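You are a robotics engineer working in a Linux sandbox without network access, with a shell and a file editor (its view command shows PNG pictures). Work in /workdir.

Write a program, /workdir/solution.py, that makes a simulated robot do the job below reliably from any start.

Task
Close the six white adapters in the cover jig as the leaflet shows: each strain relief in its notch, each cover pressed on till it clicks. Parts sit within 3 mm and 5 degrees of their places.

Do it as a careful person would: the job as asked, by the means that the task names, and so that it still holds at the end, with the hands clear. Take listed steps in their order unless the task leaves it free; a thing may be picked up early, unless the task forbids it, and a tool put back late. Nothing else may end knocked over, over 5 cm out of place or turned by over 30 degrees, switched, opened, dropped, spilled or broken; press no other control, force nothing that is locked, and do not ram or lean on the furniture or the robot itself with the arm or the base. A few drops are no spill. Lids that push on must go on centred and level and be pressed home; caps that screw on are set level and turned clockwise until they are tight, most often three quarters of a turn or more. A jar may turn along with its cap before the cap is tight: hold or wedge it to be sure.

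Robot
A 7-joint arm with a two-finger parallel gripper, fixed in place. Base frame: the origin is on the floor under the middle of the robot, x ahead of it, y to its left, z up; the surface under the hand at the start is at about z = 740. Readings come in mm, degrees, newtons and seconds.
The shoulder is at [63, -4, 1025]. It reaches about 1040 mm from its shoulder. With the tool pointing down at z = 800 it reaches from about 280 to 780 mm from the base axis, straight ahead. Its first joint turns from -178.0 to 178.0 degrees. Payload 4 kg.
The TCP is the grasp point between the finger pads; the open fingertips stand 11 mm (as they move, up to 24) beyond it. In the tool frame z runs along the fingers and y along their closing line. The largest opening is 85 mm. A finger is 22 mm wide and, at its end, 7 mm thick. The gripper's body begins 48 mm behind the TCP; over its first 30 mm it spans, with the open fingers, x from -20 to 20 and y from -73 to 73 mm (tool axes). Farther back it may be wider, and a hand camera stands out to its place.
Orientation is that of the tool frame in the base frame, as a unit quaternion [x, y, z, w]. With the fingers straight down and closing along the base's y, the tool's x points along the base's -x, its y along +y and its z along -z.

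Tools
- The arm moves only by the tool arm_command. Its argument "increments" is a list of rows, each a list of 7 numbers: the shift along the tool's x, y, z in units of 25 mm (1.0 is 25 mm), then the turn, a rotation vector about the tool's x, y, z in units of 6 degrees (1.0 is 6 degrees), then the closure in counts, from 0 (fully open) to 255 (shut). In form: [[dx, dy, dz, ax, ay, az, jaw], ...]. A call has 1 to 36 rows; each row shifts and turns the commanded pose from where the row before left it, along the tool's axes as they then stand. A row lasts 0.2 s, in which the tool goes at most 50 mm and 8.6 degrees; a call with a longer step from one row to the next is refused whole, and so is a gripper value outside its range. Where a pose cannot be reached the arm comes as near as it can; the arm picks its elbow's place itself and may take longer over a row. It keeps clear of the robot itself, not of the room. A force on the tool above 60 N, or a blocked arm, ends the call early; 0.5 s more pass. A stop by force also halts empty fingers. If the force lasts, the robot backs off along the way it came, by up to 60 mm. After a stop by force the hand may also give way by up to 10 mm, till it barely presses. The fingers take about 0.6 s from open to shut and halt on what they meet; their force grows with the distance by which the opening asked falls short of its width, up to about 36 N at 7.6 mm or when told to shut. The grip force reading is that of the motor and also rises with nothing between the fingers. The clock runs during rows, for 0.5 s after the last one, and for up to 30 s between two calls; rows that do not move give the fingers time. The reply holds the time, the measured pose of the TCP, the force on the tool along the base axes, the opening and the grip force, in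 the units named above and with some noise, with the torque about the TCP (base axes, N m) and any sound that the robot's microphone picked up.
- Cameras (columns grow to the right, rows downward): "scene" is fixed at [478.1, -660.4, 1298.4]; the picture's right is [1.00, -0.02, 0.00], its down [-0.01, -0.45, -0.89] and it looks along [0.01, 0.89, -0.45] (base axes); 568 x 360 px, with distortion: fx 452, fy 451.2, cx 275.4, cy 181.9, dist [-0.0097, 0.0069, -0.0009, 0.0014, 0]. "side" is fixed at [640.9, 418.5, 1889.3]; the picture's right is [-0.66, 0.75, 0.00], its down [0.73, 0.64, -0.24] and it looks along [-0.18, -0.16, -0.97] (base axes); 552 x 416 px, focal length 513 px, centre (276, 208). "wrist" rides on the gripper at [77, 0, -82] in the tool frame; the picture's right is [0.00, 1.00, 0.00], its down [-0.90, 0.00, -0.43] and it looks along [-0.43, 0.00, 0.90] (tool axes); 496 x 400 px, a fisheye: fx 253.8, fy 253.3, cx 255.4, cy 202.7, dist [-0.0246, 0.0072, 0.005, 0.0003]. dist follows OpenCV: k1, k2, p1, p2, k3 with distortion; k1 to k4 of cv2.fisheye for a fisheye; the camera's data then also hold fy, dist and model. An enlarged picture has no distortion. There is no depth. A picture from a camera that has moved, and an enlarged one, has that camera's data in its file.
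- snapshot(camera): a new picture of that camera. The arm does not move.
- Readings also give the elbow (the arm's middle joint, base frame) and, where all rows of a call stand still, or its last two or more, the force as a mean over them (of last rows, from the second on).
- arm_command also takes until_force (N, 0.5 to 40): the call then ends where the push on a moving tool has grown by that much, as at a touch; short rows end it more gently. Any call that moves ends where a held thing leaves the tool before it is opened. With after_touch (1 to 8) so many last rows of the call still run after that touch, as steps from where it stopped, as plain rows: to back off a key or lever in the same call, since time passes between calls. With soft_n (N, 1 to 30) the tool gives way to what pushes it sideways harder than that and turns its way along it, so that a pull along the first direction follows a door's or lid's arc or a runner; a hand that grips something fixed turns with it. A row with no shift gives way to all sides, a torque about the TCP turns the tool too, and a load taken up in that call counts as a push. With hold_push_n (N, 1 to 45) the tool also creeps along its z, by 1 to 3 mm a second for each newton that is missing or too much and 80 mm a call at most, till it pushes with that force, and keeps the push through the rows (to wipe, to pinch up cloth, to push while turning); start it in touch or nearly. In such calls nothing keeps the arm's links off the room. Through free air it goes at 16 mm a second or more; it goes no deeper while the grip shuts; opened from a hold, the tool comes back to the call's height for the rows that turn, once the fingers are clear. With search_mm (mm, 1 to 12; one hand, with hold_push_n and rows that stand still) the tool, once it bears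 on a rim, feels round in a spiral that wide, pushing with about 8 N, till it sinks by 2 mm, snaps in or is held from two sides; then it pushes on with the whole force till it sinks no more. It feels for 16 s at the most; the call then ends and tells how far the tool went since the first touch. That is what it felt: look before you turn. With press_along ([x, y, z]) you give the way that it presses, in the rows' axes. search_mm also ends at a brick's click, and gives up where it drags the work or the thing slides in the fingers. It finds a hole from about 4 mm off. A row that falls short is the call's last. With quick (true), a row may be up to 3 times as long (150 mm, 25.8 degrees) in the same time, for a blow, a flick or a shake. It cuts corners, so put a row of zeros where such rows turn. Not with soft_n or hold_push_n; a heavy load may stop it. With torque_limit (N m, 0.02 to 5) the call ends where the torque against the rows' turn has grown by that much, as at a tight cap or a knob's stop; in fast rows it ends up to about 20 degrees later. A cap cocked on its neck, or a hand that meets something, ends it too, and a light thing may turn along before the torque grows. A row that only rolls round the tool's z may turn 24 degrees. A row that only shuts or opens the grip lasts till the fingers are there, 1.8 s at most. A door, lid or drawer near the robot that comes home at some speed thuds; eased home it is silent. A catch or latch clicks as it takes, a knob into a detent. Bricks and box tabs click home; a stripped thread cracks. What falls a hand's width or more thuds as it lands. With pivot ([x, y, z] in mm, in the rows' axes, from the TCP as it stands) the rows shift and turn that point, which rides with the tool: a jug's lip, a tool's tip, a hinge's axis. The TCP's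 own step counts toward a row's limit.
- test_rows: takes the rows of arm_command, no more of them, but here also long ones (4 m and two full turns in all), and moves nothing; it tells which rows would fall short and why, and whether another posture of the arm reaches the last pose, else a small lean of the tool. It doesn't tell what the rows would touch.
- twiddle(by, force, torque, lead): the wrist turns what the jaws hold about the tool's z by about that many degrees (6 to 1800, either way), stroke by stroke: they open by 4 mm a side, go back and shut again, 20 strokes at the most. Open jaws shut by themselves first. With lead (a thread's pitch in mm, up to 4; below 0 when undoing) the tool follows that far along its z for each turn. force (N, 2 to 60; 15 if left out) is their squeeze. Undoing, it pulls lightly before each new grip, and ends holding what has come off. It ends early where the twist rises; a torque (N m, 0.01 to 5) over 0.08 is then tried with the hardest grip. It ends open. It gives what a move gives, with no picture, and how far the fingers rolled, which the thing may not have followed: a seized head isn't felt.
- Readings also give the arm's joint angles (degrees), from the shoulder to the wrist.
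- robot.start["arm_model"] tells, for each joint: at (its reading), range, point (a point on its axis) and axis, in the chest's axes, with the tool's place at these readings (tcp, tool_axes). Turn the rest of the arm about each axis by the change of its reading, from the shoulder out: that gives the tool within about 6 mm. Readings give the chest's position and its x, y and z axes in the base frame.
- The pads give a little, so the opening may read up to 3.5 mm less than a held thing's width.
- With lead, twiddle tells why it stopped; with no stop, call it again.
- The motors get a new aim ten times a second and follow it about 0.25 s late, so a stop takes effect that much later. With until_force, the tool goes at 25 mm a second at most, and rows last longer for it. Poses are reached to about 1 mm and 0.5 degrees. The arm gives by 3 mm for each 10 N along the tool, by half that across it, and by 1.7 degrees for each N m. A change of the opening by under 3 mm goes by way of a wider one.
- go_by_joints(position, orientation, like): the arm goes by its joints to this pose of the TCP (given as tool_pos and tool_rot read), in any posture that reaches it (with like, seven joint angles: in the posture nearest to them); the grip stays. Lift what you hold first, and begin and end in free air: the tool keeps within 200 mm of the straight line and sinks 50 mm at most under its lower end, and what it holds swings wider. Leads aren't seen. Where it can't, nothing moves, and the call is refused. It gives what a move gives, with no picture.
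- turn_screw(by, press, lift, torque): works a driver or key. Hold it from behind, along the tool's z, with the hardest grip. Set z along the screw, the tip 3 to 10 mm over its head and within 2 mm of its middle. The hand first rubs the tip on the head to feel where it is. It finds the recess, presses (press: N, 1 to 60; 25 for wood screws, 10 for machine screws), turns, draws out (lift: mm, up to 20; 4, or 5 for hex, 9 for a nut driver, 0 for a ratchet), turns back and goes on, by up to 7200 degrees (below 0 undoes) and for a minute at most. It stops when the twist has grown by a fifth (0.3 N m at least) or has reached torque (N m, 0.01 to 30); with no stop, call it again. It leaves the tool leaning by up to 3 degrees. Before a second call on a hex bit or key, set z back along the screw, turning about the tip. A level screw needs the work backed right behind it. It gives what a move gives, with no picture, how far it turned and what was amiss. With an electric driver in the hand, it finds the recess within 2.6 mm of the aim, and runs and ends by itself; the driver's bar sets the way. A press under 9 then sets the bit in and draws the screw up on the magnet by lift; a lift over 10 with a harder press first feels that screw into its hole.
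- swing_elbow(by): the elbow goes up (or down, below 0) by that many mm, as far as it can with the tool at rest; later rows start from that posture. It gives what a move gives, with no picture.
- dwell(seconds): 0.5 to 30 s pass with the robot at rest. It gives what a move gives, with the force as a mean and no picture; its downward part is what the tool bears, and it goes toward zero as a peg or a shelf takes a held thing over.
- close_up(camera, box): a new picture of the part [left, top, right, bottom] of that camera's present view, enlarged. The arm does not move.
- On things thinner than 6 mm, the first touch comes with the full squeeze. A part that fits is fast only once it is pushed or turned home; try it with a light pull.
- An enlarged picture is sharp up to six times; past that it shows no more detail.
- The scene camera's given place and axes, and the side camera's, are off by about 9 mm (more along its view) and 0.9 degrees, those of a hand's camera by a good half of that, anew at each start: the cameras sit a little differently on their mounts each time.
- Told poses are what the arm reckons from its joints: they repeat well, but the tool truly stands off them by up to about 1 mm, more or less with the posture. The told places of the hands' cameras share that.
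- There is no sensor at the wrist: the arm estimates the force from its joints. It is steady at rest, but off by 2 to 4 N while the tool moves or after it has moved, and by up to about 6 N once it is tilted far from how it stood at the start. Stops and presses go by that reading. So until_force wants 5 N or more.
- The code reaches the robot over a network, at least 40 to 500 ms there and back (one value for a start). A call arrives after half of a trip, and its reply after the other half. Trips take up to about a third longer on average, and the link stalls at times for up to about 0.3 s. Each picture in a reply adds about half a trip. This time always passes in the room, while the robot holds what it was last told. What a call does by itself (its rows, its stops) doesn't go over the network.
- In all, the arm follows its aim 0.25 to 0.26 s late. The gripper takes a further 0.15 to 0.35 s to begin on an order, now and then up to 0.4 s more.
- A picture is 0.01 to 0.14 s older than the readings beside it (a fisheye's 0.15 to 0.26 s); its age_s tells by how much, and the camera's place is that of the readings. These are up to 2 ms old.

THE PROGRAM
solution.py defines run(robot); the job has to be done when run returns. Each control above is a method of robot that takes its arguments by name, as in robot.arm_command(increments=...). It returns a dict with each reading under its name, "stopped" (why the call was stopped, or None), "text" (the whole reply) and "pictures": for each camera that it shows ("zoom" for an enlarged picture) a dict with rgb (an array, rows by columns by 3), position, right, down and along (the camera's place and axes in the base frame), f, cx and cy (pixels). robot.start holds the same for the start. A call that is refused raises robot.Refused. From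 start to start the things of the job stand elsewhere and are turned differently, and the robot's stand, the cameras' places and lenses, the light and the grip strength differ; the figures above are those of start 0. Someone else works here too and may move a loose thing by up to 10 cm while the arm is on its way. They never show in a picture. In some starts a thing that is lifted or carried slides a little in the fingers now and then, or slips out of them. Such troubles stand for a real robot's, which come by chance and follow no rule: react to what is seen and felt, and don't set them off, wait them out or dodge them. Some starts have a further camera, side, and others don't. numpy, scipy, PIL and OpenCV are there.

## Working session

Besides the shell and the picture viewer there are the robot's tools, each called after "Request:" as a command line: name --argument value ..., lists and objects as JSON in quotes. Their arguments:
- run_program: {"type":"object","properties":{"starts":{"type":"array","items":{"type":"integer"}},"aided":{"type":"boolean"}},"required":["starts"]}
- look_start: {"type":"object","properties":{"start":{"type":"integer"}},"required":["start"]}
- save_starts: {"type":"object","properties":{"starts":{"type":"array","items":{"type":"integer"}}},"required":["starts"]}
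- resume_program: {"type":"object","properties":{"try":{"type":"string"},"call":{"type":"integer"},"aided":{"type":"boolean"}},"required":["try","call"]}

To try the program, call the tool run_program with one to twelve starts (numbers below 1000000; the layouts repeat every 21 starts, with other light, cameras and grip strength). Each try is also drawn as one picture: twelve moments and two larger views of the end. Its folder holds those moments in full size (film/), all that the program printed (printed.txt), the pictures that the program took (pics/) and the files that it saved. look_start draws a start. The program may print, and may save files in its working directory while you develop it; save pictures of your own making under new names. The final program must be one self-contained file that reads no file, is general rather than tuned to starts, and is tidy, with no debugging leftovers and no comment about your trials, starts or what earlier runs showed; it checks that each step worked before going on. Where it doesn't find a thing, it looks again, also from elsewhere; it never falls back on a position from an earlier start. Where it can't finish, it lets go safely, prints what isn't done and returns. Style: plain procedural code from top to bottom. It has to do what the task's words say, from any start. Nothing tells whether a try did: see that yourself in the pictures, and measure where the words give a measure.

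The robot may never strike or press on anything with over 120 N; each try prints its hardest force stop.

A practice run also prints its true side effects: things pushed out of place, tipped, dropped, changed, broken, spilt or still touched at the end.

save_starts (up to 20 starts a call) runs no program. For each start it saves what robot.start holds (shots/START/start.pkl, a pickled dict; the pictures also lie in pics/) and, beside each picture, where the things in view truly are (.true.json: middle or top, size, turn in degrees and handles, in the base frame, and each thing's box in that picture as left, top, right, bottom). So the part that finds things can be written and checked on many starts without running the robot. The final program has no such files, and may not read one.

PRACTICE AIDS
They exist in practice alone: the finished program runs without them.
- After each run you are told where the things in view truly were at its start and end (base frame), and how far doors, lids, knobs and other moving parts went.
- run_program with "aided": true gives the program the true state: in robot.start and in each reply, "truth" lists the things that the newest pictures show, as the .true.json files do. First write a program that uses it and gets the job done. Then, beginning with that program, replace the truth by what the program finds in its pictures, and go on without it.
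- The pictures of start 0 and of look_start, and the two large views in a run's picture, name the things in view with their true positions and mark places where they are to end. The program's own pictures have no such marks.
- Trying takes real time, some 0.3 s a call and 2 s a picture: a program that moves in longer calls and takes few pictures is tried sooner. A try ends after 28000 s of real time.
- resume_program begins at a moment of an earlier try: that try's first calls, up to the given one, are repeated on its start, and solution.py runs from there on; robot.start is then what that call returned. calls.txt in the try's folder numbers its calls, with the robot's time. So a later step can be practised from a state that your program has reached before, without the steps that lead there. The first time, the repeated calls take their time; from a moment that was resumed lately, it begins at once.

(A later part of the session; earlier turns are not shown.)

```bash
cd /workdir; ls; wc -l src/*.py; sed -n 1,330p src/main.py
```

```text
__pycache__
dev
last.sh
my
pics
runs
shots
solution.py
src
start0
sum.sh
tile.py
    31 src/gauge.py
    81 src/harness.py
  1279 src/main.py
  1025 src/main_v1.py
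  1107 src/main_v2.py
  1141 src/main_v3.py
  1218 src/main_v4.py
  1244 src/main_v5.py
    60 src/x1.py
    16 src/x10.py
    20 src/x11.py
    21 src/x2.py
    29 src/x3.py
    31 src/x4.py
    30 src/x5.py
    18 src/x6.py
    14 src/x7.py
    15 src/x8.py
    19 src/x9.py
    32 src/xlib.py
  7431 total
"""Close the six adapters in the cover jig: first all strain reliefs, then all covers.

Lengths are in mm, angles in degrees. A pose is [x, y, z, heading, tilt, roll].
Poses are reckoned in the jig's frame: its origin is the middle of the plate's top,
x points toward the leaflet, y to the left and z up. Each part has its x toward the
end that faces the leaflet when it is fitted. The hand has its origin at the TCP,
x toward its camera and z toward the wrist; a tilt leans the fingertips forward.
"""
import functools
import itertools
import re

import cv2
import numpy as np
from scipy.optimize import least_squares
from scipy.spatial.transform import Rotation

# The jig and what stands round it.
TABLE_IN_BASE = 740.0
TABLE = -8.0
PITCH = 86.0
LEAFLET_WIDTH, LEAFLET_HEIGHT, LEAFLET_LEAN = 420.0, 297.0, 20.0

# An adapter, from the middle of its foot. The bright capacitor tops serve as marks.
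TRANSFORMER = np.array([-9.5, 2.7, 32.0])
MARKS = np.array([[-34.62, 10.55, 25.4], [-36.04, -1.7, 25.4], [23, 22, 21.3], [10, 22, 21.3]])
MARK_RADII = (4.25, 4.25, 2.3, 2.3)
RELIEF_SEAT = np.array([-51.0, -16.3, 17.4, 0, 0, 0])
COVER_SEAT = np.array([0.0, 0.0, 37.7, 0, 0, 0])

# A strain relief, from the middle of its groove: places along it and its half widths there.
RELIEF_OUTLINE = ((-17.6, -16.7, -5.5, -5.4, -3.9, -3.85, -2.4, -1.2, 1.2, 2.4, 3.85),
                  (2.1, 2.5, 3.7, 4.2, 4.2, 4.85, 4.85, 2.8, 2.8, 4.85, 4.85))
FLANGE = 4.85

# Its way from beside the wall over it into the notch. The lead keeps any bend it is given,
# and would hold the relief askew if it were lifted any higher.
RELIEF_HOP = np.array([[-7, 0, 8.5, 0, 0, 0], [0, 0, 8.5, 0, 0, 0]], float)

# How far it is turned past square to take out a heading, a tilt or a roll.
OVERBEND = np.array([0, 0, 0, 3.0, 14.0, 8.0])

# A cover, from the middle of its top. Boxes are (back, front, half width).
COVER_LENGTH, COVER_WIDTH, COVER_HEIGHT = 104.0, 58.0, 19.0
LABEL = (-11.0, 39.0, 18.0)
BARCODE = (-8.0, 0.0, 14.5)
COVER_SPREAD = 62.0
CARRY_HEIGHT = 80.0

# The arm and the hand.
SHOULDER_IN_BASE = np.array([60.0, 0.0, 1025.0])
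UPPER_ARM, FOREARM, HAND_LENGTH = 420.8, 314.4, 309.5
FLIP = np.array([0.0, 0, 0, 0, 0, 180])
JAW_OPEN, JAW_COVER, JAW_RELIEF, JAW_SHUT = 0, 20, 195, 255
COVER_OPENING = 79.0
TILTS = (0, 8, 16, 22, 28, 33, 38, 43, 48)

state = {}


class Setback(Exception):
    """A step did not go as it should."""


# ---------------------------------------------------------------- poses

def make(x=0.0, y=0.0, z=0.0, heading=0.0, tilt=0.0, roll=0.0):
    return np.array([x, y, z, heading, tilt, roll], float)


def wrap(angle):
    return (angle + 180.0) % 360.0 - 180.0


def axes(pose):
    angles = (pose[..., 3:] * [1, -1, 1]).reshape(-1, 3)
    return Rotation.from_euler("ZYX", angles, degrees=True).as_matrix().reshape(pose.shape[:-1] + (3, 3))


def pose_from(position, matrix):
    angles = Rotation.from_matrix(matrix.reshape(-1, 3, 3)).as_euler("ZYX", degrees=True)
    return np.concatenate([position, angles.reshape(np.shape(position)) * [1, -1, 1]], -1)


def join(outer, inner):
    """The pose of something that has the pose inner within the frame outer."""
    matrix = axes(outer)
    return pose_from(outer[..., :3] + (matrix @ inner[..., :3, None])[..., 0], matrix @ axes(inner))


def inverse(pose):
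    matrix = axes(pose).T
    return pose_from(-matrix @ pose[:3], matrix)


def within(frame, pose):
    return join(inverse(frame), pose)


def placed(pose, points):
    return pose[:3] + np.asarray(points, float) @ axes(pose).T


def raised(pose, by):
    return pose + make(z=by)


def at_height(pose, z):
    return raised(pose, z - pose[2])


def apart(a, b):
    return np.hypot(a[0] - b[0], a[1] - b[1])


def lean(pose):
    return np.degrees(np.arccos(np.clip(axes(pose)[2, 2], -1, 1)))


def shoulder():
    return placed(inverse(state["jig"]), SHOULDER_IN_BASE)


def azimuth(pose):
    x, y, _ = shoulder()
    return np.degrees(np.arctan2(pose[1] - y, pose[0] - x))


def between(start, goal, step=40.0, swing=7.5):
    """Poses after start up to goal, turning the way that keeps the wrist off its stop."""
    start, goal = start.copy(), goal.copy()
    for pose in (start, goal):
        pose[3] = azimuth(pose) + wrap(pose[3] - azimuth(pose))
    change = goal - start
    count = max(1, np.linalg.norm(change[:3]) / step, np.linalg.norm(change[3:]) / swing)
    return start + np.linspace(0, 1, int(np.ceil(count)) + 1)[1:, None] * change


# ---------------------------------------------------------------- room for the arm

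def tip_reach(opening):
    """How far the fingertips stand beyond the TCP."""
    return np.sqrt(57.5 ** 2 - (opening / 2 - 5.6) ** 2) - 33.0


def hand_balls(opening, held=None):
    """The hand, and a cover held at that pose, as balls (x, y, z, radius)."""
    tip, half = -tip_reach(opening), opening / 2
    balls = [(0, 0, 65, 25), (80, 0, 88, 28), (0, 0, HAND_LENGTH, 55)]
    balls += [(0, 0, z, 42) for z in range(115, 270, 35)]
    for side in (-1, 1):
        balls += [(x, side * (half + 3.5), tip + z, 4) for x in (-8, 0, 8) for z in (4, 12)]
        balls += [(0, side * (half + 5), tip + 30, 13), (0, side * (half + 14), tip + 55, 17),
                  (0, side * 50, 63, 23), (-44, side * 8, 72, 16), (55, side * 20, 143, 32)]
    if held is not None:
        corners = [(x, y, -9.5) for x in (-44, 0, 44) for y in (-21, 21)]
        balls += [(*point, 10) for point in placed(held, corners)]
    return np.array(balls, float)


def obstacles(covers=()):
    """What stands on the table, as boxes (pose of the middle, half sizes)."""
    boxes = [(make(-11, 0, -4), (86, 263, 4)), (make(state["wall"] + 100, 0, 0), (100, 2000, 2000))]
    for adapter in state["adapters"]:
        boxes += [(raised(adapter, 19), (52, 29, 19)), (raised(adapter, 5), (60, 39, 5))]
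    behind = make(100, 0, LEAFLET_HEIGHT / 2 - 50)
    boxes.append((join(state["leaflet"], behind), (100, state["leaflet width"] / 2, LEAFLET_HEIGHT / 2 + 50)))
    for cover in covers:
        boxes.append((join(cover, make(z=-COVER_HEIGHT / 2)), (COVER_LENGTH / 2, COVER_WIDTH / 2, COVER_HEIGHT / 2)))
    return boxes


def distance_to(boxes, points):
    nearest = np.full(points.shape[:-1], np.inf)
    for pose, half in boxes:
        beyond = np.abs((points - pose[:3]) @ axes(pose)) - half
        distance = np.linalg.norm(np.maximum(beyond, 0), axis=-1) + np.minimum(beyond.max(-1), 0)
        nearest = np.minimum(nearest, distance)
    return nearest


def angle_about(axis, start, end):
    return np.degrees(np.arctan2((np.cross(start, end) * axis).sum(-1), (start * end).sum(-1)))


def slack(poses, balls, boxes):
    """For each hand pose the least margin of reach, wrist joints and clearance; below 0 it won't do."""
    matrix = axes(poses)
    wrist = poses[:, :3] + HAND_LENGTH * matrix[:, :, 2]
    out = wrist - shoulder()
    span = np.linalg.norm(out, axis=1)
    out /= span[:, None]
    hinge = np.cross([0, 0, 1], out)
    hinge /= np.linalg.norm(hinge, axis=1)[:, None]
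    bend = np.arccos(np.clip((FOREARM ** 2 + span ** 2 - UPPER_ARM ** 2) / (2 * FOREARM * span), -1, 1))
    forearm = np.cos(bend)[:, None] * out + np.sin(bend)[:, None] * np.cross(hinge, out)
    fingers = -matrix[:, :, 2]
    wrist_hinge = np.cross(forearm, fingers)
    wrist_bend = np.degrees(np.arccos(np.clip((forearm * fingers).sum(1), -1, 1)))
    margins = [UPPER_ARM + FOREARM - 10 - span, span - 270, wrist_bend - 12, 112 - wrist_bend,
               150 - np.abs(angle_about(forearm, hinge, wrist_hinge)),
               160 - np.abs(angle_about(fingers, wrist_hinge, matrix[:, :, 1]))]
    centres = poses[:, None, :3] + balls[:, :3] @ matrix.transpose(0, 2, 1)
    arm = wrist[:, None] - np.array([60, 120, 180])[:, None] * forearm[:, None]
    margins += [(distance_to(boxes, centres) - balls[:, 3] - 4).min(1), (distance_to(boxes, arm) - 55).min(1),
                (centres[..., 2] - balls[:, 3] - TABLE - 1).min(1)]
    return np.min(margins, 0)


def route(start, goal, covers=(), opening=85.0, held=None):
    """Waypoints that go up, across and down to goal, and the least margin on the way across."""
    first, last = (at_height(pose, max(pose[2], CARRY_HEIGHT)) for pose in (start, goal))
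    detours = [[]]
    for height in sorted({first[2], last[2]}, reverse=True):
        level = [at_height(first, height), at_height(last, height)]
        detours.append(level)
        for back, tilt in itertools.product((0, -70), (90, 30, 15, 0) if held is None else (90,)):
            drawn_in = [make(min(p[0], back), *p[1:4], min(p[4], tilt), p[5]) for p in level]
            detours += [drawn_in[:1], drawn_in[1:], drawn_in]
        for back, out in ((0, 70), (-50, 70), (-50, 0)):
            aside = [p + make(back, out * np.sign(p[1])) for p in level]
            detours += [aside[:1], aside[1:], aside]
    balls, boxes = hand_balls(opening, held), obstacles(covers)
    best = None
    for detour in detours:
        way = [first, *detour, last]
        margin = slack(np.vstack([between(a, b, 20.0) for a, b in zip(way, way[1:])]), balls, boxes).min()
        if best is None or margin > best[1] + 1:
            best = way + [goal], margin
        if margin >= 0:
            break
    return best


# ---------------------------------------------------------------- moving

def note(reply):
    """Keep the newest readings, and whether the latch under the hand was heard to take or to spring open."""
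    before = state["hand"]
    if "tool_pos" in reply:
        tool = pose_from(reply["tool_pos"], Rotation.from_quat(reply["tool_rot"]).as_matrix())
        state["hand"] = join(tool, FLIP)
        state["opening"] = reply["grip_width"]
    heard = " ".join(line for line in reply["text"].splitlines() if line.startswith("heard"))
    for sound in re.findall("snap|click|pop", heard):
        distances = [apart(adapter, hand()) for adapter in state["adapters"]]
        if min(distances, default=np.inf) < 80 and apart(before, state["hand"]) < 20:
            (state["closed"].discard if sound == "pop" else state["closed"].add)(int(np.argmin(distances)))
    return reply


def hand():
    return within(state["jig"], state["hand"])


def move(goals, step=40.0, still=1, force=None):
    """Go through the goals in straight lines. Returns why the arm stopped early, or None."""
    rows, here = [], hand()
    for goal in goals:
        if np.abs(within(here, goal)).max() < 0.2:
            continue
        for pose in between(here, goal, step):
            change = within(join(here, FLIP), join(pose, FLIP))
            spin = Rotation.from_matrix(axes(change)).as_rotvec(degrees=True)
            rows.append([*(change[:3] / 25), *(spin / 6)])
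            here = pose
        rows.append([0] * 6)
    rows = [[*map(float, row), state["jaw"]] for row in rows + [[0] * 6] * still]
    guard = {} if force is None else {"until_force": force}
    for first in range(0, len(rows), 36):
        reply = note(state["robot"].arm_command(increments=rows[first:first + 36], **guard))
        if reply["stopped"]:
            if state["jaw"] == JAW_SHUT and "left the tool" in reply["stopped"]:
                grip(JAW_RELIEF if state["opening"] < 20 else JAW_COVER)
            return reply["stopped"]
    return None


def go(goals, step=40.0, force=None):
    """A move that has to arrive."""
    stopped = move(goals, step, force=force)
    if not stopped and np.linalg.norm(hand()[:3] - goals[-1][:3]) > 8:
        stopped = move(goals[-1:], step, force=force)
    if np.linalg.norm(hand()[:3] - goals[-1][:3]) > (2 if stopped else 8) or "left the tool" in (stopped or ""):
        raise Setback(f"the hand did not get where it should ({stopped})")


def travel(goal, held=None):
    opening = np.interp(state["jaw"], (JAW_OPEN, JAW_RELIEF, JAW_SHUT), (85, 20, 0)) if held is None else COVER_WIDTH
    way, margin = route(hand(), goal, state["loose covers"], opening, held)
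    if margin < -12:
        raise Setback("there is no free way for the hand")
    go(way, 40.0 if held is None else 30.0)


def sink(goal, heights):
    """Come down to goal by way of these heights over it; each stage takes out the last one's error."""
    for height in heights:
        go([raised(goal, height)], 4.0, force=9)


def press(goal, force, step=1.5):
    """Go down toward goal and past it till the hand pushes that hard. Returns its height over goal."""
    beyond = raised(goal, -0.6 * force - 3)
    stopped = move([beyond], step, still=0, force=force)
    reached = hand()
    if not stopped:
        move([raised(reached, reached[2] - beyond[2])], 4.0)
    return reached[2] - goal[2]


def grip(jaw):
    state["jaw"] = jaw
    move([], still=2)


def holding():
    return state["jaw"] == JAW_SHUT and state["opening"] > 3


def rise():
    go([at_height(hand(), max(hand()[2] + 10, CARRY_HEIGHT + 10))], 20.0)


def take_posture(pose):
    """Go by the joints to pose, elbow up and wrist untwisted."""
    robot = state["robot"]
    tool = join(join(state["jig"], pose), FLIP)
    aim = {"position": tool[:3].tolist(), "orientation": Rotation.from_matrix(axes(tool)).as_quat().tolist()}
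    try:
```

```bash
cd /workdir; sed -n 330,760p src/main.py
```

```text
    try:
        note(robot.go_by_joints(like=[float(wrap(azimuth(pose) + state["jig"][3])), 10, 0, 95, 0, 75, 0], **aim))
    except robot.Refused:
        go([pose])


def let_go():
    """Set down whatever is held, a cover where it was taken, then open the fingers and lift the hand."""
    if holding() and state["opening"] > 20:
        place, held = state["taken"]
        way, margin = route(hand(), raised(place, 25), state["loose covers"], COVER_WIDTH, held)
        move(way if margin > -12 else [], 30.0)
    if holding():
        move([at_height(hand(), TABLE)], 3.0, still=0, force=7)
        grip(JAW_COVER if state["opening"] > 20 else JAW_RELIEF)
    rise()


# ---------------------------------------------------------------- seeing

def view_of(picture):
    matrix = np.column_stack([picture["right"], picture["down"], picture["along"]])
    return dict(picture, told=pose_from(picture["position"], matrix))


def snapshot():
    return view_of(note(state["robot"].snapshot(camera="wrist"))["pictures"]["wrist"])


def close_up(centre, radius):
    """An enlarged wrist picture of the place within radius of centre."""
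    wide = dict(state["wrist"], told=join(state["hand"], state["eye"]))
    rim = project(wide, centre[:3] + radius * np.array([[1, 0, 0], [-1, 0, 0], [0, 1, 0], [0, -1, 0]]))
    half = int(np.clip(np.ptp(rim, axis=0).max() / 2, 41, 150))
    size = np.array(wide["rgb"].shape[1::-1])
    u, v = np.clip((rim.min(0) + rim.max(0)) / 2, half, size - half).astype(int).tolist()
    reply = state["robot"].close_up(camera="wrist", box=[u - half, v - half, u + half, v + half])
    return view_of(note(reply)["pictures"]["zoom"])


def camera(view, mount=None):
    return join(within(state["jig"], view["told"]), state["mount"] if mount is None else mount)


def project(view, points, mount=None):
    eye = camera(view, mount)
    x, y, z = np.moveaxis((points - eye[:3]) @ axes(eye), -1, 0)
    if view.get("model") == "fisheye":
        radius = np.maximum(np.hypot(x, y), 1e-9)
        angle = np.minimum(np.arctan2(radius, z), 1.6)
        scale = angle * np.polyval([*view["dist"][::-1], 1], angle ** 2) / radius
    else:
        scale = 1 / np.maximum(z, 1e-3)
    return np.stack([view["cx"] + view["f"] * x * scale, view["cy"] + view.get("fy", view["f"]) * y * scale], -1)


def sample(image, pixels):
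    pixels = np.clip(pixels, -9, 9999).astype(np.float32)
    return cv2.remap(image, pixels[..., 0], pixels[..., 1], cv2.INTER_LINEAR)


def grid(half_x, half_y, cell):
    """Points of a plane, x growing along the columns and y along the rows."""
    x, y = (np.arange(-int(half / cell), int(half / cell) + 1) * cell for half in (half_x, half_y))
    return np.stack(np.broadcast_arrays(x[None], y[:, None], 0.0), -1)


def whiteness(view):
    return view["rgb"].min(2).astype(np.float32)


def greyness(view):
    """Bright where there is no colour, in light and in shade alike."""
    rgb = cv2.GaussianBlur(view["rgb"].astype(np.float32), (0, 0), 0.8) + 6
    return np.clip(255 - 800 * np.abs(np.log(rgb[..., 1] / rgb[..., 0])), 0, 255)


def likeness(patch, template):
    """Correlation of template with patch; a faint checker keeps blank parts from scoring."""
    checker = (np.indices(patch.shape).sum(0) % 2 * 12).astype(np.float32)
    return cv2.matchTemplate(patch + checker, template.astype(np.float32), cv2.TM_CCOEFF_NORMED)


def vertex(before, peak, after):
    return 0.5 * (before - after) / np.minimum(before - 2 * peak + after, -1e-9)


def search(view, image, template, cell, pose, reach, headings=(0,), least=0.4):
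    """Where template shows in the plane of pose, within reach of it: (score, pose), best first."""
    half = np.array(template.shape[::-1]) // 2
    size = reach + cell * (np.hypot(*half) + 1)
    patch = sample(image, project(view, placed(pose, grid(size, size, cell))))
    middle = patch.shape[0] // 2
    hits = []
    for heading in headings:
        spin = cv2.getRotationMatrix2D((middle, middle), float(heading), 1)
        score = likeness(cv2.warpAffine(patch, spin, patch.shape), template)
        peaks = (score == cv2.dilate(score, np.ones((9, 9)))) & (score > least)
        for v, u in np.argwhere(peaks[1:-1, 1:-1]) + 1:
            shift = ([u + vertex(*score[v, u - 1:u + 2]), v + vertex(*score[v - 1:v + 2, u])] + half - middle) * cell
            if np.hypot(*shift) <= reach:
                hits.append((float(score[v, u]), heading, shift))
    found = []
    for score, heading, shift in sorted(hits, key=lambda hit: -hit[0])[:400]:
        hit = join(join(pose, make(heading=heading)), make(*shift))
        if all(apart(hit, other) > cell * half.min() * 1.5 for _, other in found):
            found.append((score, hit))
    return found


def camera_over(pose, height):
    """The hand pose that puts the camera at that height straight over pose."""
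    eye = join(state["eye"], state["mount"])
    return join(make(*pose[:2], height, pose[3]), make(*-eye[:3]))


# ---------------------------------------------------------------- the jig

def colours(view, points):
    return np.moveaxis(sample(view["rgb"], project(view, points)).astype(np.float32), -1, 0)


def longest_row(centres):
    best = []
    for pair in itertools.permutations(centres, 2):
        row = list(pair)
        if abs(apart(*pair) - PITCH) > 14:
            continue
        while len(row) < 6:
            expected = row[-1] + (row[-1] - row[0]) / (len(row) - 1)
            nearest = min(centres, key=lambda centre: apart(centre, expected))
            if apart(nearest, expected) > 14:
                break
            row.append(nearest)
        best = max(best, row, key=len)
    return np.array(best)


def transformer_row(view):
    """The longest evenly spaced row of yellow transformers in the picture, as points of the base frame."""
    cell = 3.0
    points = grid(1000, 1000, cell) + [0, 0, TABLE_IN_BASE - TABLE + TRANSFORMER[2]]
    red, green, blue = colours(view, placed(inverse(state["jig"]), points))
    yellowness = cv2.GaussianBlur(np.minimum(red, green) - blue - np.abs(red - green), (0, 0), 1.3)
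    rows = []
    for level in (50, 35, 24, 16):
        yellow = cv2.morphologyEx((yellowness > level).astype(np.uint8), cv2.MORPH_OPEN, np.ones((6, 6), np.uint8))
        _, _, stats, centres = cv2.connectedComponentsWithStats(yellow)
        areas = stats[:, cv2.CC_STAT_AREA] * cell ** 2
        rows.append(longest_row(points[0, 0, :2] + centres[(areas > 600) & (areas < 3500)] * cell))
    return max(rows, key=len)


def set_jig(row, height):
    """Lay the jig's frame on a row of transformers; the leads are on the robot's side."""
    middle, along = row.mean(0), row[-1] - row[0]
    ahead = np.array([along[1], -along[0]])
    ahead *= np.sign(ahead @ (middle - SHOULDER_IN_BASE[:2]))
    state["jig"] = join(make(*middle, height, np.degrees(np.arctan2(ahead[1], ahead[0]))), make(*-TRANSFORMER[:2]))
    state["adapters"] = [make(y=PITCH * (2.5 - index)) for index in range(6)]


def lookout(direction):
    """A high hand pose near the robot, in that direction from its shoulder."""
    return join(make(*(shoulder() + [0, 0, 35]), direction), make(380))


def find_jig():
    """Find the whole row of adapters and return the picture from above that shows it."""
    plate = TABLE_IN_BASE - TABLE
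    rows = [transformer_row(view_of(picture)) for picture in state["robot"].start["pictures"].values()]
    row = max(rows, key=len)
    go([np.r_[lookout(azimuth(hand()))[:3], hand()[3:]]])
    for direction in (azimuth(row.mean(0)) if len(row) else 0, 0, 50, -50, 100, -100):
        state["jig"] = make()
        take_posture(lookout(direction))
        if len(row) < 3:
            row = transformer_row(snapshot())
        for _ in range(3):
            if len(row) < 3:
                break
            set_jig(row, plate)
            go([make(-70, 0, 230, 0, 22)])
            view = snapshot()
            row = transformer_row(view)
            if len(row) == 6:
                set_jig(row, plate)
                return view
        row = []
    raise Setback("the jig with its six adapters was not found")


def find_leaflet(view):
    """Fit the leaflet's lower outline; if it doesn't show, keep a wide place free for it."""
    half = LEAFLET_WIDTH / 2
    edges = [((0, y, 0), (0, 0, 4)) for y in np.linspace(-half + 8, half - 8, 16)]
    edges += [((0, side * half, z), (0, -side * 4, 0)) for side in (-1, 1) for z in np.linspace(8, 110, 8)]
    points, inward = np.array(edges, float).transpose(1, 0, 2)
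    poses = np.array([make(x, y, TABLE, heading, -LEAFLET_LEAN) for x in range(81, 170, 3)
                      for y in range(-140, 141, 4) for heading in np.arange(-9, 9.1, 1.5)])
    image, turned = whiteness(view), axes(poses).transpose(0, 2, 1)
    inside, outside = (sample(image, project(view, poses[:, None, :3] + (points + way * inward) @ turned))
                       for way in (1, -1))
    contrast = ((inside - outside) / (inside + outside + 20)).mean(1)
    if contrast.max() > 0.2:
        state["leaflet"], state["leaflet width"] = poses[contrast.argmax()], LEAFLET_WIDTH + 10


def find_marks(view, adapter, reach):
    """The pixels of the capacitor tops of an adapter that stands within reach of that pose, or None."""
    image, cell = whiteness(view), 0.2
    found = []
    for mark, radius in zip(MARKS, MARK_RADII):
        disc = np.clip((radius - np.linalg.norm(grid(radius + 1.2, radius + 1.2, cell), axis=-1)) / 0.4, -1, 1)
        hits = search(view, image, disc, cell, join(adapter, make(*mark)), reach, least=0.8)
        found.append([hit[:3] for _, hit in hits])
    expected = placed(adapter, MARKS)[:, :2] @ [1, 1j]
    for choice in map(np.array, itertools.product(*found)):
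        seen = choice[:, :2] @ [1, 1j]
        scale, shift = np.polyfit(expected, seen, 1)
        if abs(scale - 1) < 0.2 and np.abs(scale * expected + shift - seen).max() < 1.2:
            return project(view, choice)
    return None


def fit_adapter(sightings, adapter, mount=None):
    """Fit the adapter's pose to the marks seen, and the camera's mount too if one is given."""
    def misfit(values):
        points, tried = placed(make(*values[:4]), MARKS), None if mount is None else values[4:]
        errors = [(project(view, points, tried) - marks).ravel() * 160 / view["f"] for view, marks in sightings]
        return np.concatenate(errors + ([] if mount is None else [tried / [80, 80, 80, 8, 8, 8]]))

    fit = least_squares(misfit, np.r_[adapter[:4], [] if mount is None else mount], loss="soft_l1", f_scale=0.2)
    return make(*fit.x[:4]), fit.x[4:], np.sqrt(np.mean(fit.fun ** 2))


def calibrate_camera():
    """Look at one adapter from all round to learn how the camera sits. Returns the plate's height."""
    adapter, sightings, state["mount"] = state["adapters"][2], [], make()
    centre = make(*MARKS.mean(0))
    # Heading, tilt and roll of the hand, how far back from its axis the camera looks, and how far away it is.
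    for heading, tilt, roll, back, distance in (
            (0, 0, 0, 5, 230), (0, 0, 0, 25, 160), (0, 0, 22, 15, 170), (80, 0, 0, 5, 160), (80, 24, 0, 25, 170),
            (0, 0, 0, 0, 140), (-80, 24, 0, 25, 170), (-80, 0, 0, 5, 160), (0, 0, -22, 15, 170)):
        target = join(adapter, centre)
        sight = make(*placed(make(*state["eye"][:3], tilt=-back), [0, 0, -distance]))
        pose = join(make(*target[:3], heading, tilt, roll), inverse(sight))
        if route(hand(), pose)[1] < 0:
            continue
        go([pose])
        view = close_up(target, 55 if sightings else 70)
        marks = find_marks(view, adapter, 20)
        if marks is not None:
            sightings.append((view, marks))
            adapter, state["mount"], error = fit_adapter(sightings, adapter, state["mount"])
    if len(sightings) < 6 or error > 0.3:
        raise Setback("the hand camera could not be calibrated")
    return state["jig"][2] + adapter[2]


def measure_adapter(index):
    for aside, height in ((0, 175), (25, 200), (-25, 230)):
        adapter = state["adapters"][index]
        centre = join(adapter, make(*MARKS.mean(0)))
        travel(camera_over(join(centre, make(10, aside)), height))
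        view = close_up(centre, 50)
        marks = find_marks(view, adapter, 9)
        if marks is not None:
            adapter, _, error = fit_adapter([(view, marks)], adapter)
            if error < 0.25 and abs(adapter[2]) < 3:
                state["adapters"][index] = adapter
                return adapter
    raise Setback(f"adapter {index + 1} was not found in its place")


def survey_jig():
    overview = find_jig()
    height = calibrate_camera()
    row = transformer_row(overview)
    if len(row) == 6:
        set_jig(row, height)
    find_leaflet(overview)


# ---------------------------------------------------------------- strain reliefs

def relief_template(cell, middle, length):
    """The silhouette of that stretch of a relief, seen from above."""
    x, y, _ = np.moveaxis(grid(length / 2, 7.5, cell), -1, 0)
    half = np.interp(x + middle, *RELIEF_OUTLINE, left=1.4, right=-1)
    return cv2.GaussianBlur(np.clip((half - np.abs(y)) / cell + 0.5, 0, 1), (0, 0), 0.2 / cell)


def match_relief(view, pose, reach, swing, middle, length):
    """(score, pose) of the relief that shows best near pose."""
    image, score, pose = greyness(view), 0.0, join(pose, make(middle))
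    for cell, step in ((0.4, 4.0), (0.125, 0.5)):
        hits = search(view, image, relief_template(cell, middle, length), cell, pose, reach,
                      np.arange(-swing, swing + 0.1, step))
        if not hits:
            return 0.0, pose
        (score, pose), reach, swing = hits[0], 1.5, 5
    return score, join(pose, make(-middle))


def relief_edges(view, seat):
    """Places along a seated relief's outer part, and its middle and half width there against the brown plate."""
    cell = 0.08
    points = grid(11, 11, cell) + [-9.5, 0, 0]
    red, green, _ = colours(view, placed(seat, points))
    redness = cv2.GaussianBlur((red - green) / (red + green + 10), (0, 0), 1.2)
    white, brown = np.percentile(redness[:, points[0, :, 0] < -1.5], (10, 60))
    share = np.clip(5 - 6 * (redness - white) / max(brown - white, 0.01), 0, 1)
    _, labels, stats, _ = cv2.connectedComponentsWithStats((share > 0.05).astype(np.uint8))
    stats[0, cv2.CC_STAT_AREA] = 0
    share *= labels == stats[:, cv2.CC_STAT_AREA].argmax()
    return points[0, :, 0], (share * points[..., 1]).sum(0) / np.maximum(share.sum(0), 1), share.sum(0) * cell / 2


def gauge_relief(adapter):
    """How a relief at the notch stands off its seat, from a look from either side; None if it isn't there."""
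    seat = join(adapter, RELIEF_SEAT)
    lines, slopes, spans, places = [], [], [], []
    for aside in (50, -50):
        travel(camera_over(join(seat, make(-3, aside)), 150))
        view = close_up(join(seat, make(-8)), 18)
        x, middle, half = relief_edges(view, seat)
        place = x[np.argmax((half > 5.3) & (x > -8))] + RELIEF_OUTLINE[0][-1]
        ribs, flange = np.abs(x - place + 11) < 5, np.abs(x - place + 2.9) < 1
        if abs(place) > 3.5 or abs(half[ribs].mean() - 3.3) > 0.6:
            return None
        eye = within(seat, camera(view))
        slopes.append(eye[1] / eye[2])
        lines.append(np.polyfit(x[ribs], middle[ribs], 1))
        spans.append(np.percentile((middle + half)[flange], 85) - np.percentile((middle - half)[flange], 15))
        places.append(place)
    (heading, y), (tilt, z) = np.linalg.solve(np.c_[[1, 1], np.negative(slopes)], lines)
    roll = (spans[0] - spans[1]) / (2 * FLANGE * (2 - slopes[0] + slopes[1]))
    return make(np.mean(places), y, z, *np.degrees([heading, tilt, roll]))


def find_relief(adapter):
    """The pose of this adapter's relief, and whether it is at the notch rather than on the plate."""
    seat = join(adapter, RELIEF_SEAT)
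    lying = at_height(join(seat, make(-18)), adapter[2] + FLANGE)
    for ahead, aside, radius in ((0, 0, 28), (-8, 18, 48), (-8, -18, 48), (-35, 0, 60)):
        travel(camera_over(join(lying, make(ahead, aside)), 170))
        view = close_up(join(lying, make(ahead)), radius)
        score, relief = match_relief(view, seat, 3.5, 16, -10, 15)
        other, loose = match_relief(view, lying, min(radius, 42), 180, -6, 24)
        if score > 0.8 and score > other - 0.05:
            return relief, True
        if other > 0.78:
            return loose, False
    raise Setback("a strain relief was not found")


def wire_on_wall(adapter):
    """Whether the red wire lies over the right wall, where the cover would pinch it."""
    travel(camera_over(join(adapter, make(-50, -27)), 160))
    centre = make(-36, -9, 20)
    points = placed(centre, grid(17, 21, 0.2))
    red, green, _ = colours(close_up(join(adapter, centre), 25), placed(adapter, points))
    beyond = np.abs(points[..., :2]) - [COVER_LENGTH / 2 - 7, COVER_WIDTH / 2 - 7]
    depth = 7 - np.linalg.norm(np.maximum(beyond, 0), axis=-1)
    wall = (depth > 0.8) & (depth < 3) & (points[..., 1] < RELIEF_SEAT[1] - 4)
    return (wall & (green + 10 < 0.52 * (red + 10))).sum() > 50


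def tuck_wire(adapter):
    """Sweep the wire in over the right wall with shut fingertips."""
    start, end = (join(adapter, make(-35.5, y, 21 + tip_reach(0))) for y in (-44, -22))
    grip(JAW_SHUT)
    travel(raised(start, 28))
    sink(start, (8, 0))
    move([end], 2.0, force=9)
    rise()


def sits_rightly(error, limit):
    angle = np.degrees(Rotation.from_matrix(axes(error)).magnitude())
    return angle < limit and np.hypot(*error[1:3]) < 2


def pick_relief(relief):
    """Take a relief by the sides of its outer flange. Returns its pose in the hand."""
    grasp = join(relief, make(-13.4, 0, tip_reach(2 * FLANGE) - 2.8))
    state["jaw"] = JAW_RELIEF
    behind = join(grasp, make(-2.5))
    travel(raised(behind, 34))
    sink(behind, (10, 4))
    sink(grasp, (2, 0))
    held = within(hand(), relief) * [1, 0, 1, 0, 0, 0]
    grip(JAW_SHUT)
    if not 6.5 < state["opening"] < 11.5:
        grip(JAW_RELIEF)
        raise Setback("the fingers missed a strain relief")
    return held


def feed_path(relief):
    """A relief's way from the plate to just over its notch, reckoned from its seat.

    It first goes low to the wall, to the right of the notch. That feeds the wire through
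    the notch, so that it arches to the left inside, clear of the walls. On top it is
    turned to the right and back, to ease the set that its lead has taken.
    """
    aside, ease = (10, 7) if relief[3] < 0 else (12, 6)
    return np.vstack([make(-20, -aside, -8), make(-7.5, -0.7 * aside, -7), RELIEF_HOP,
                      RELIEF_HOP[1] - make(heading=ease), RELIEF_HOP[1]])


def seat_relief(relief, adapter):
    """Bring a relief from the plate into its notch, feeling for the place where the wall enters its groove."""
    seat = join(adapter, RELIEF_SEAT)
    held = pick_relief(relief)
    way = join(join(seat, feed_path(within(seat, relief))), inverse(held))
    go([raised(hand(), 3), way[0]], 4.0)
    go(way[1:], 2.0)
    if not holding():
        raise Setback("a strain relief slipped out of the fingers")
    for ahead in (0, -1, 1, -2, 2):
        goal = join(join(seat, make(ahead)), inverse(held))
        go([raised(goal, 6)], 2.0)
        if press(goal, 7, 0.7) < 1.3:
            break
    grip(JAW_RELIEF)
    rise()


def square_relief(adapter, error):
```

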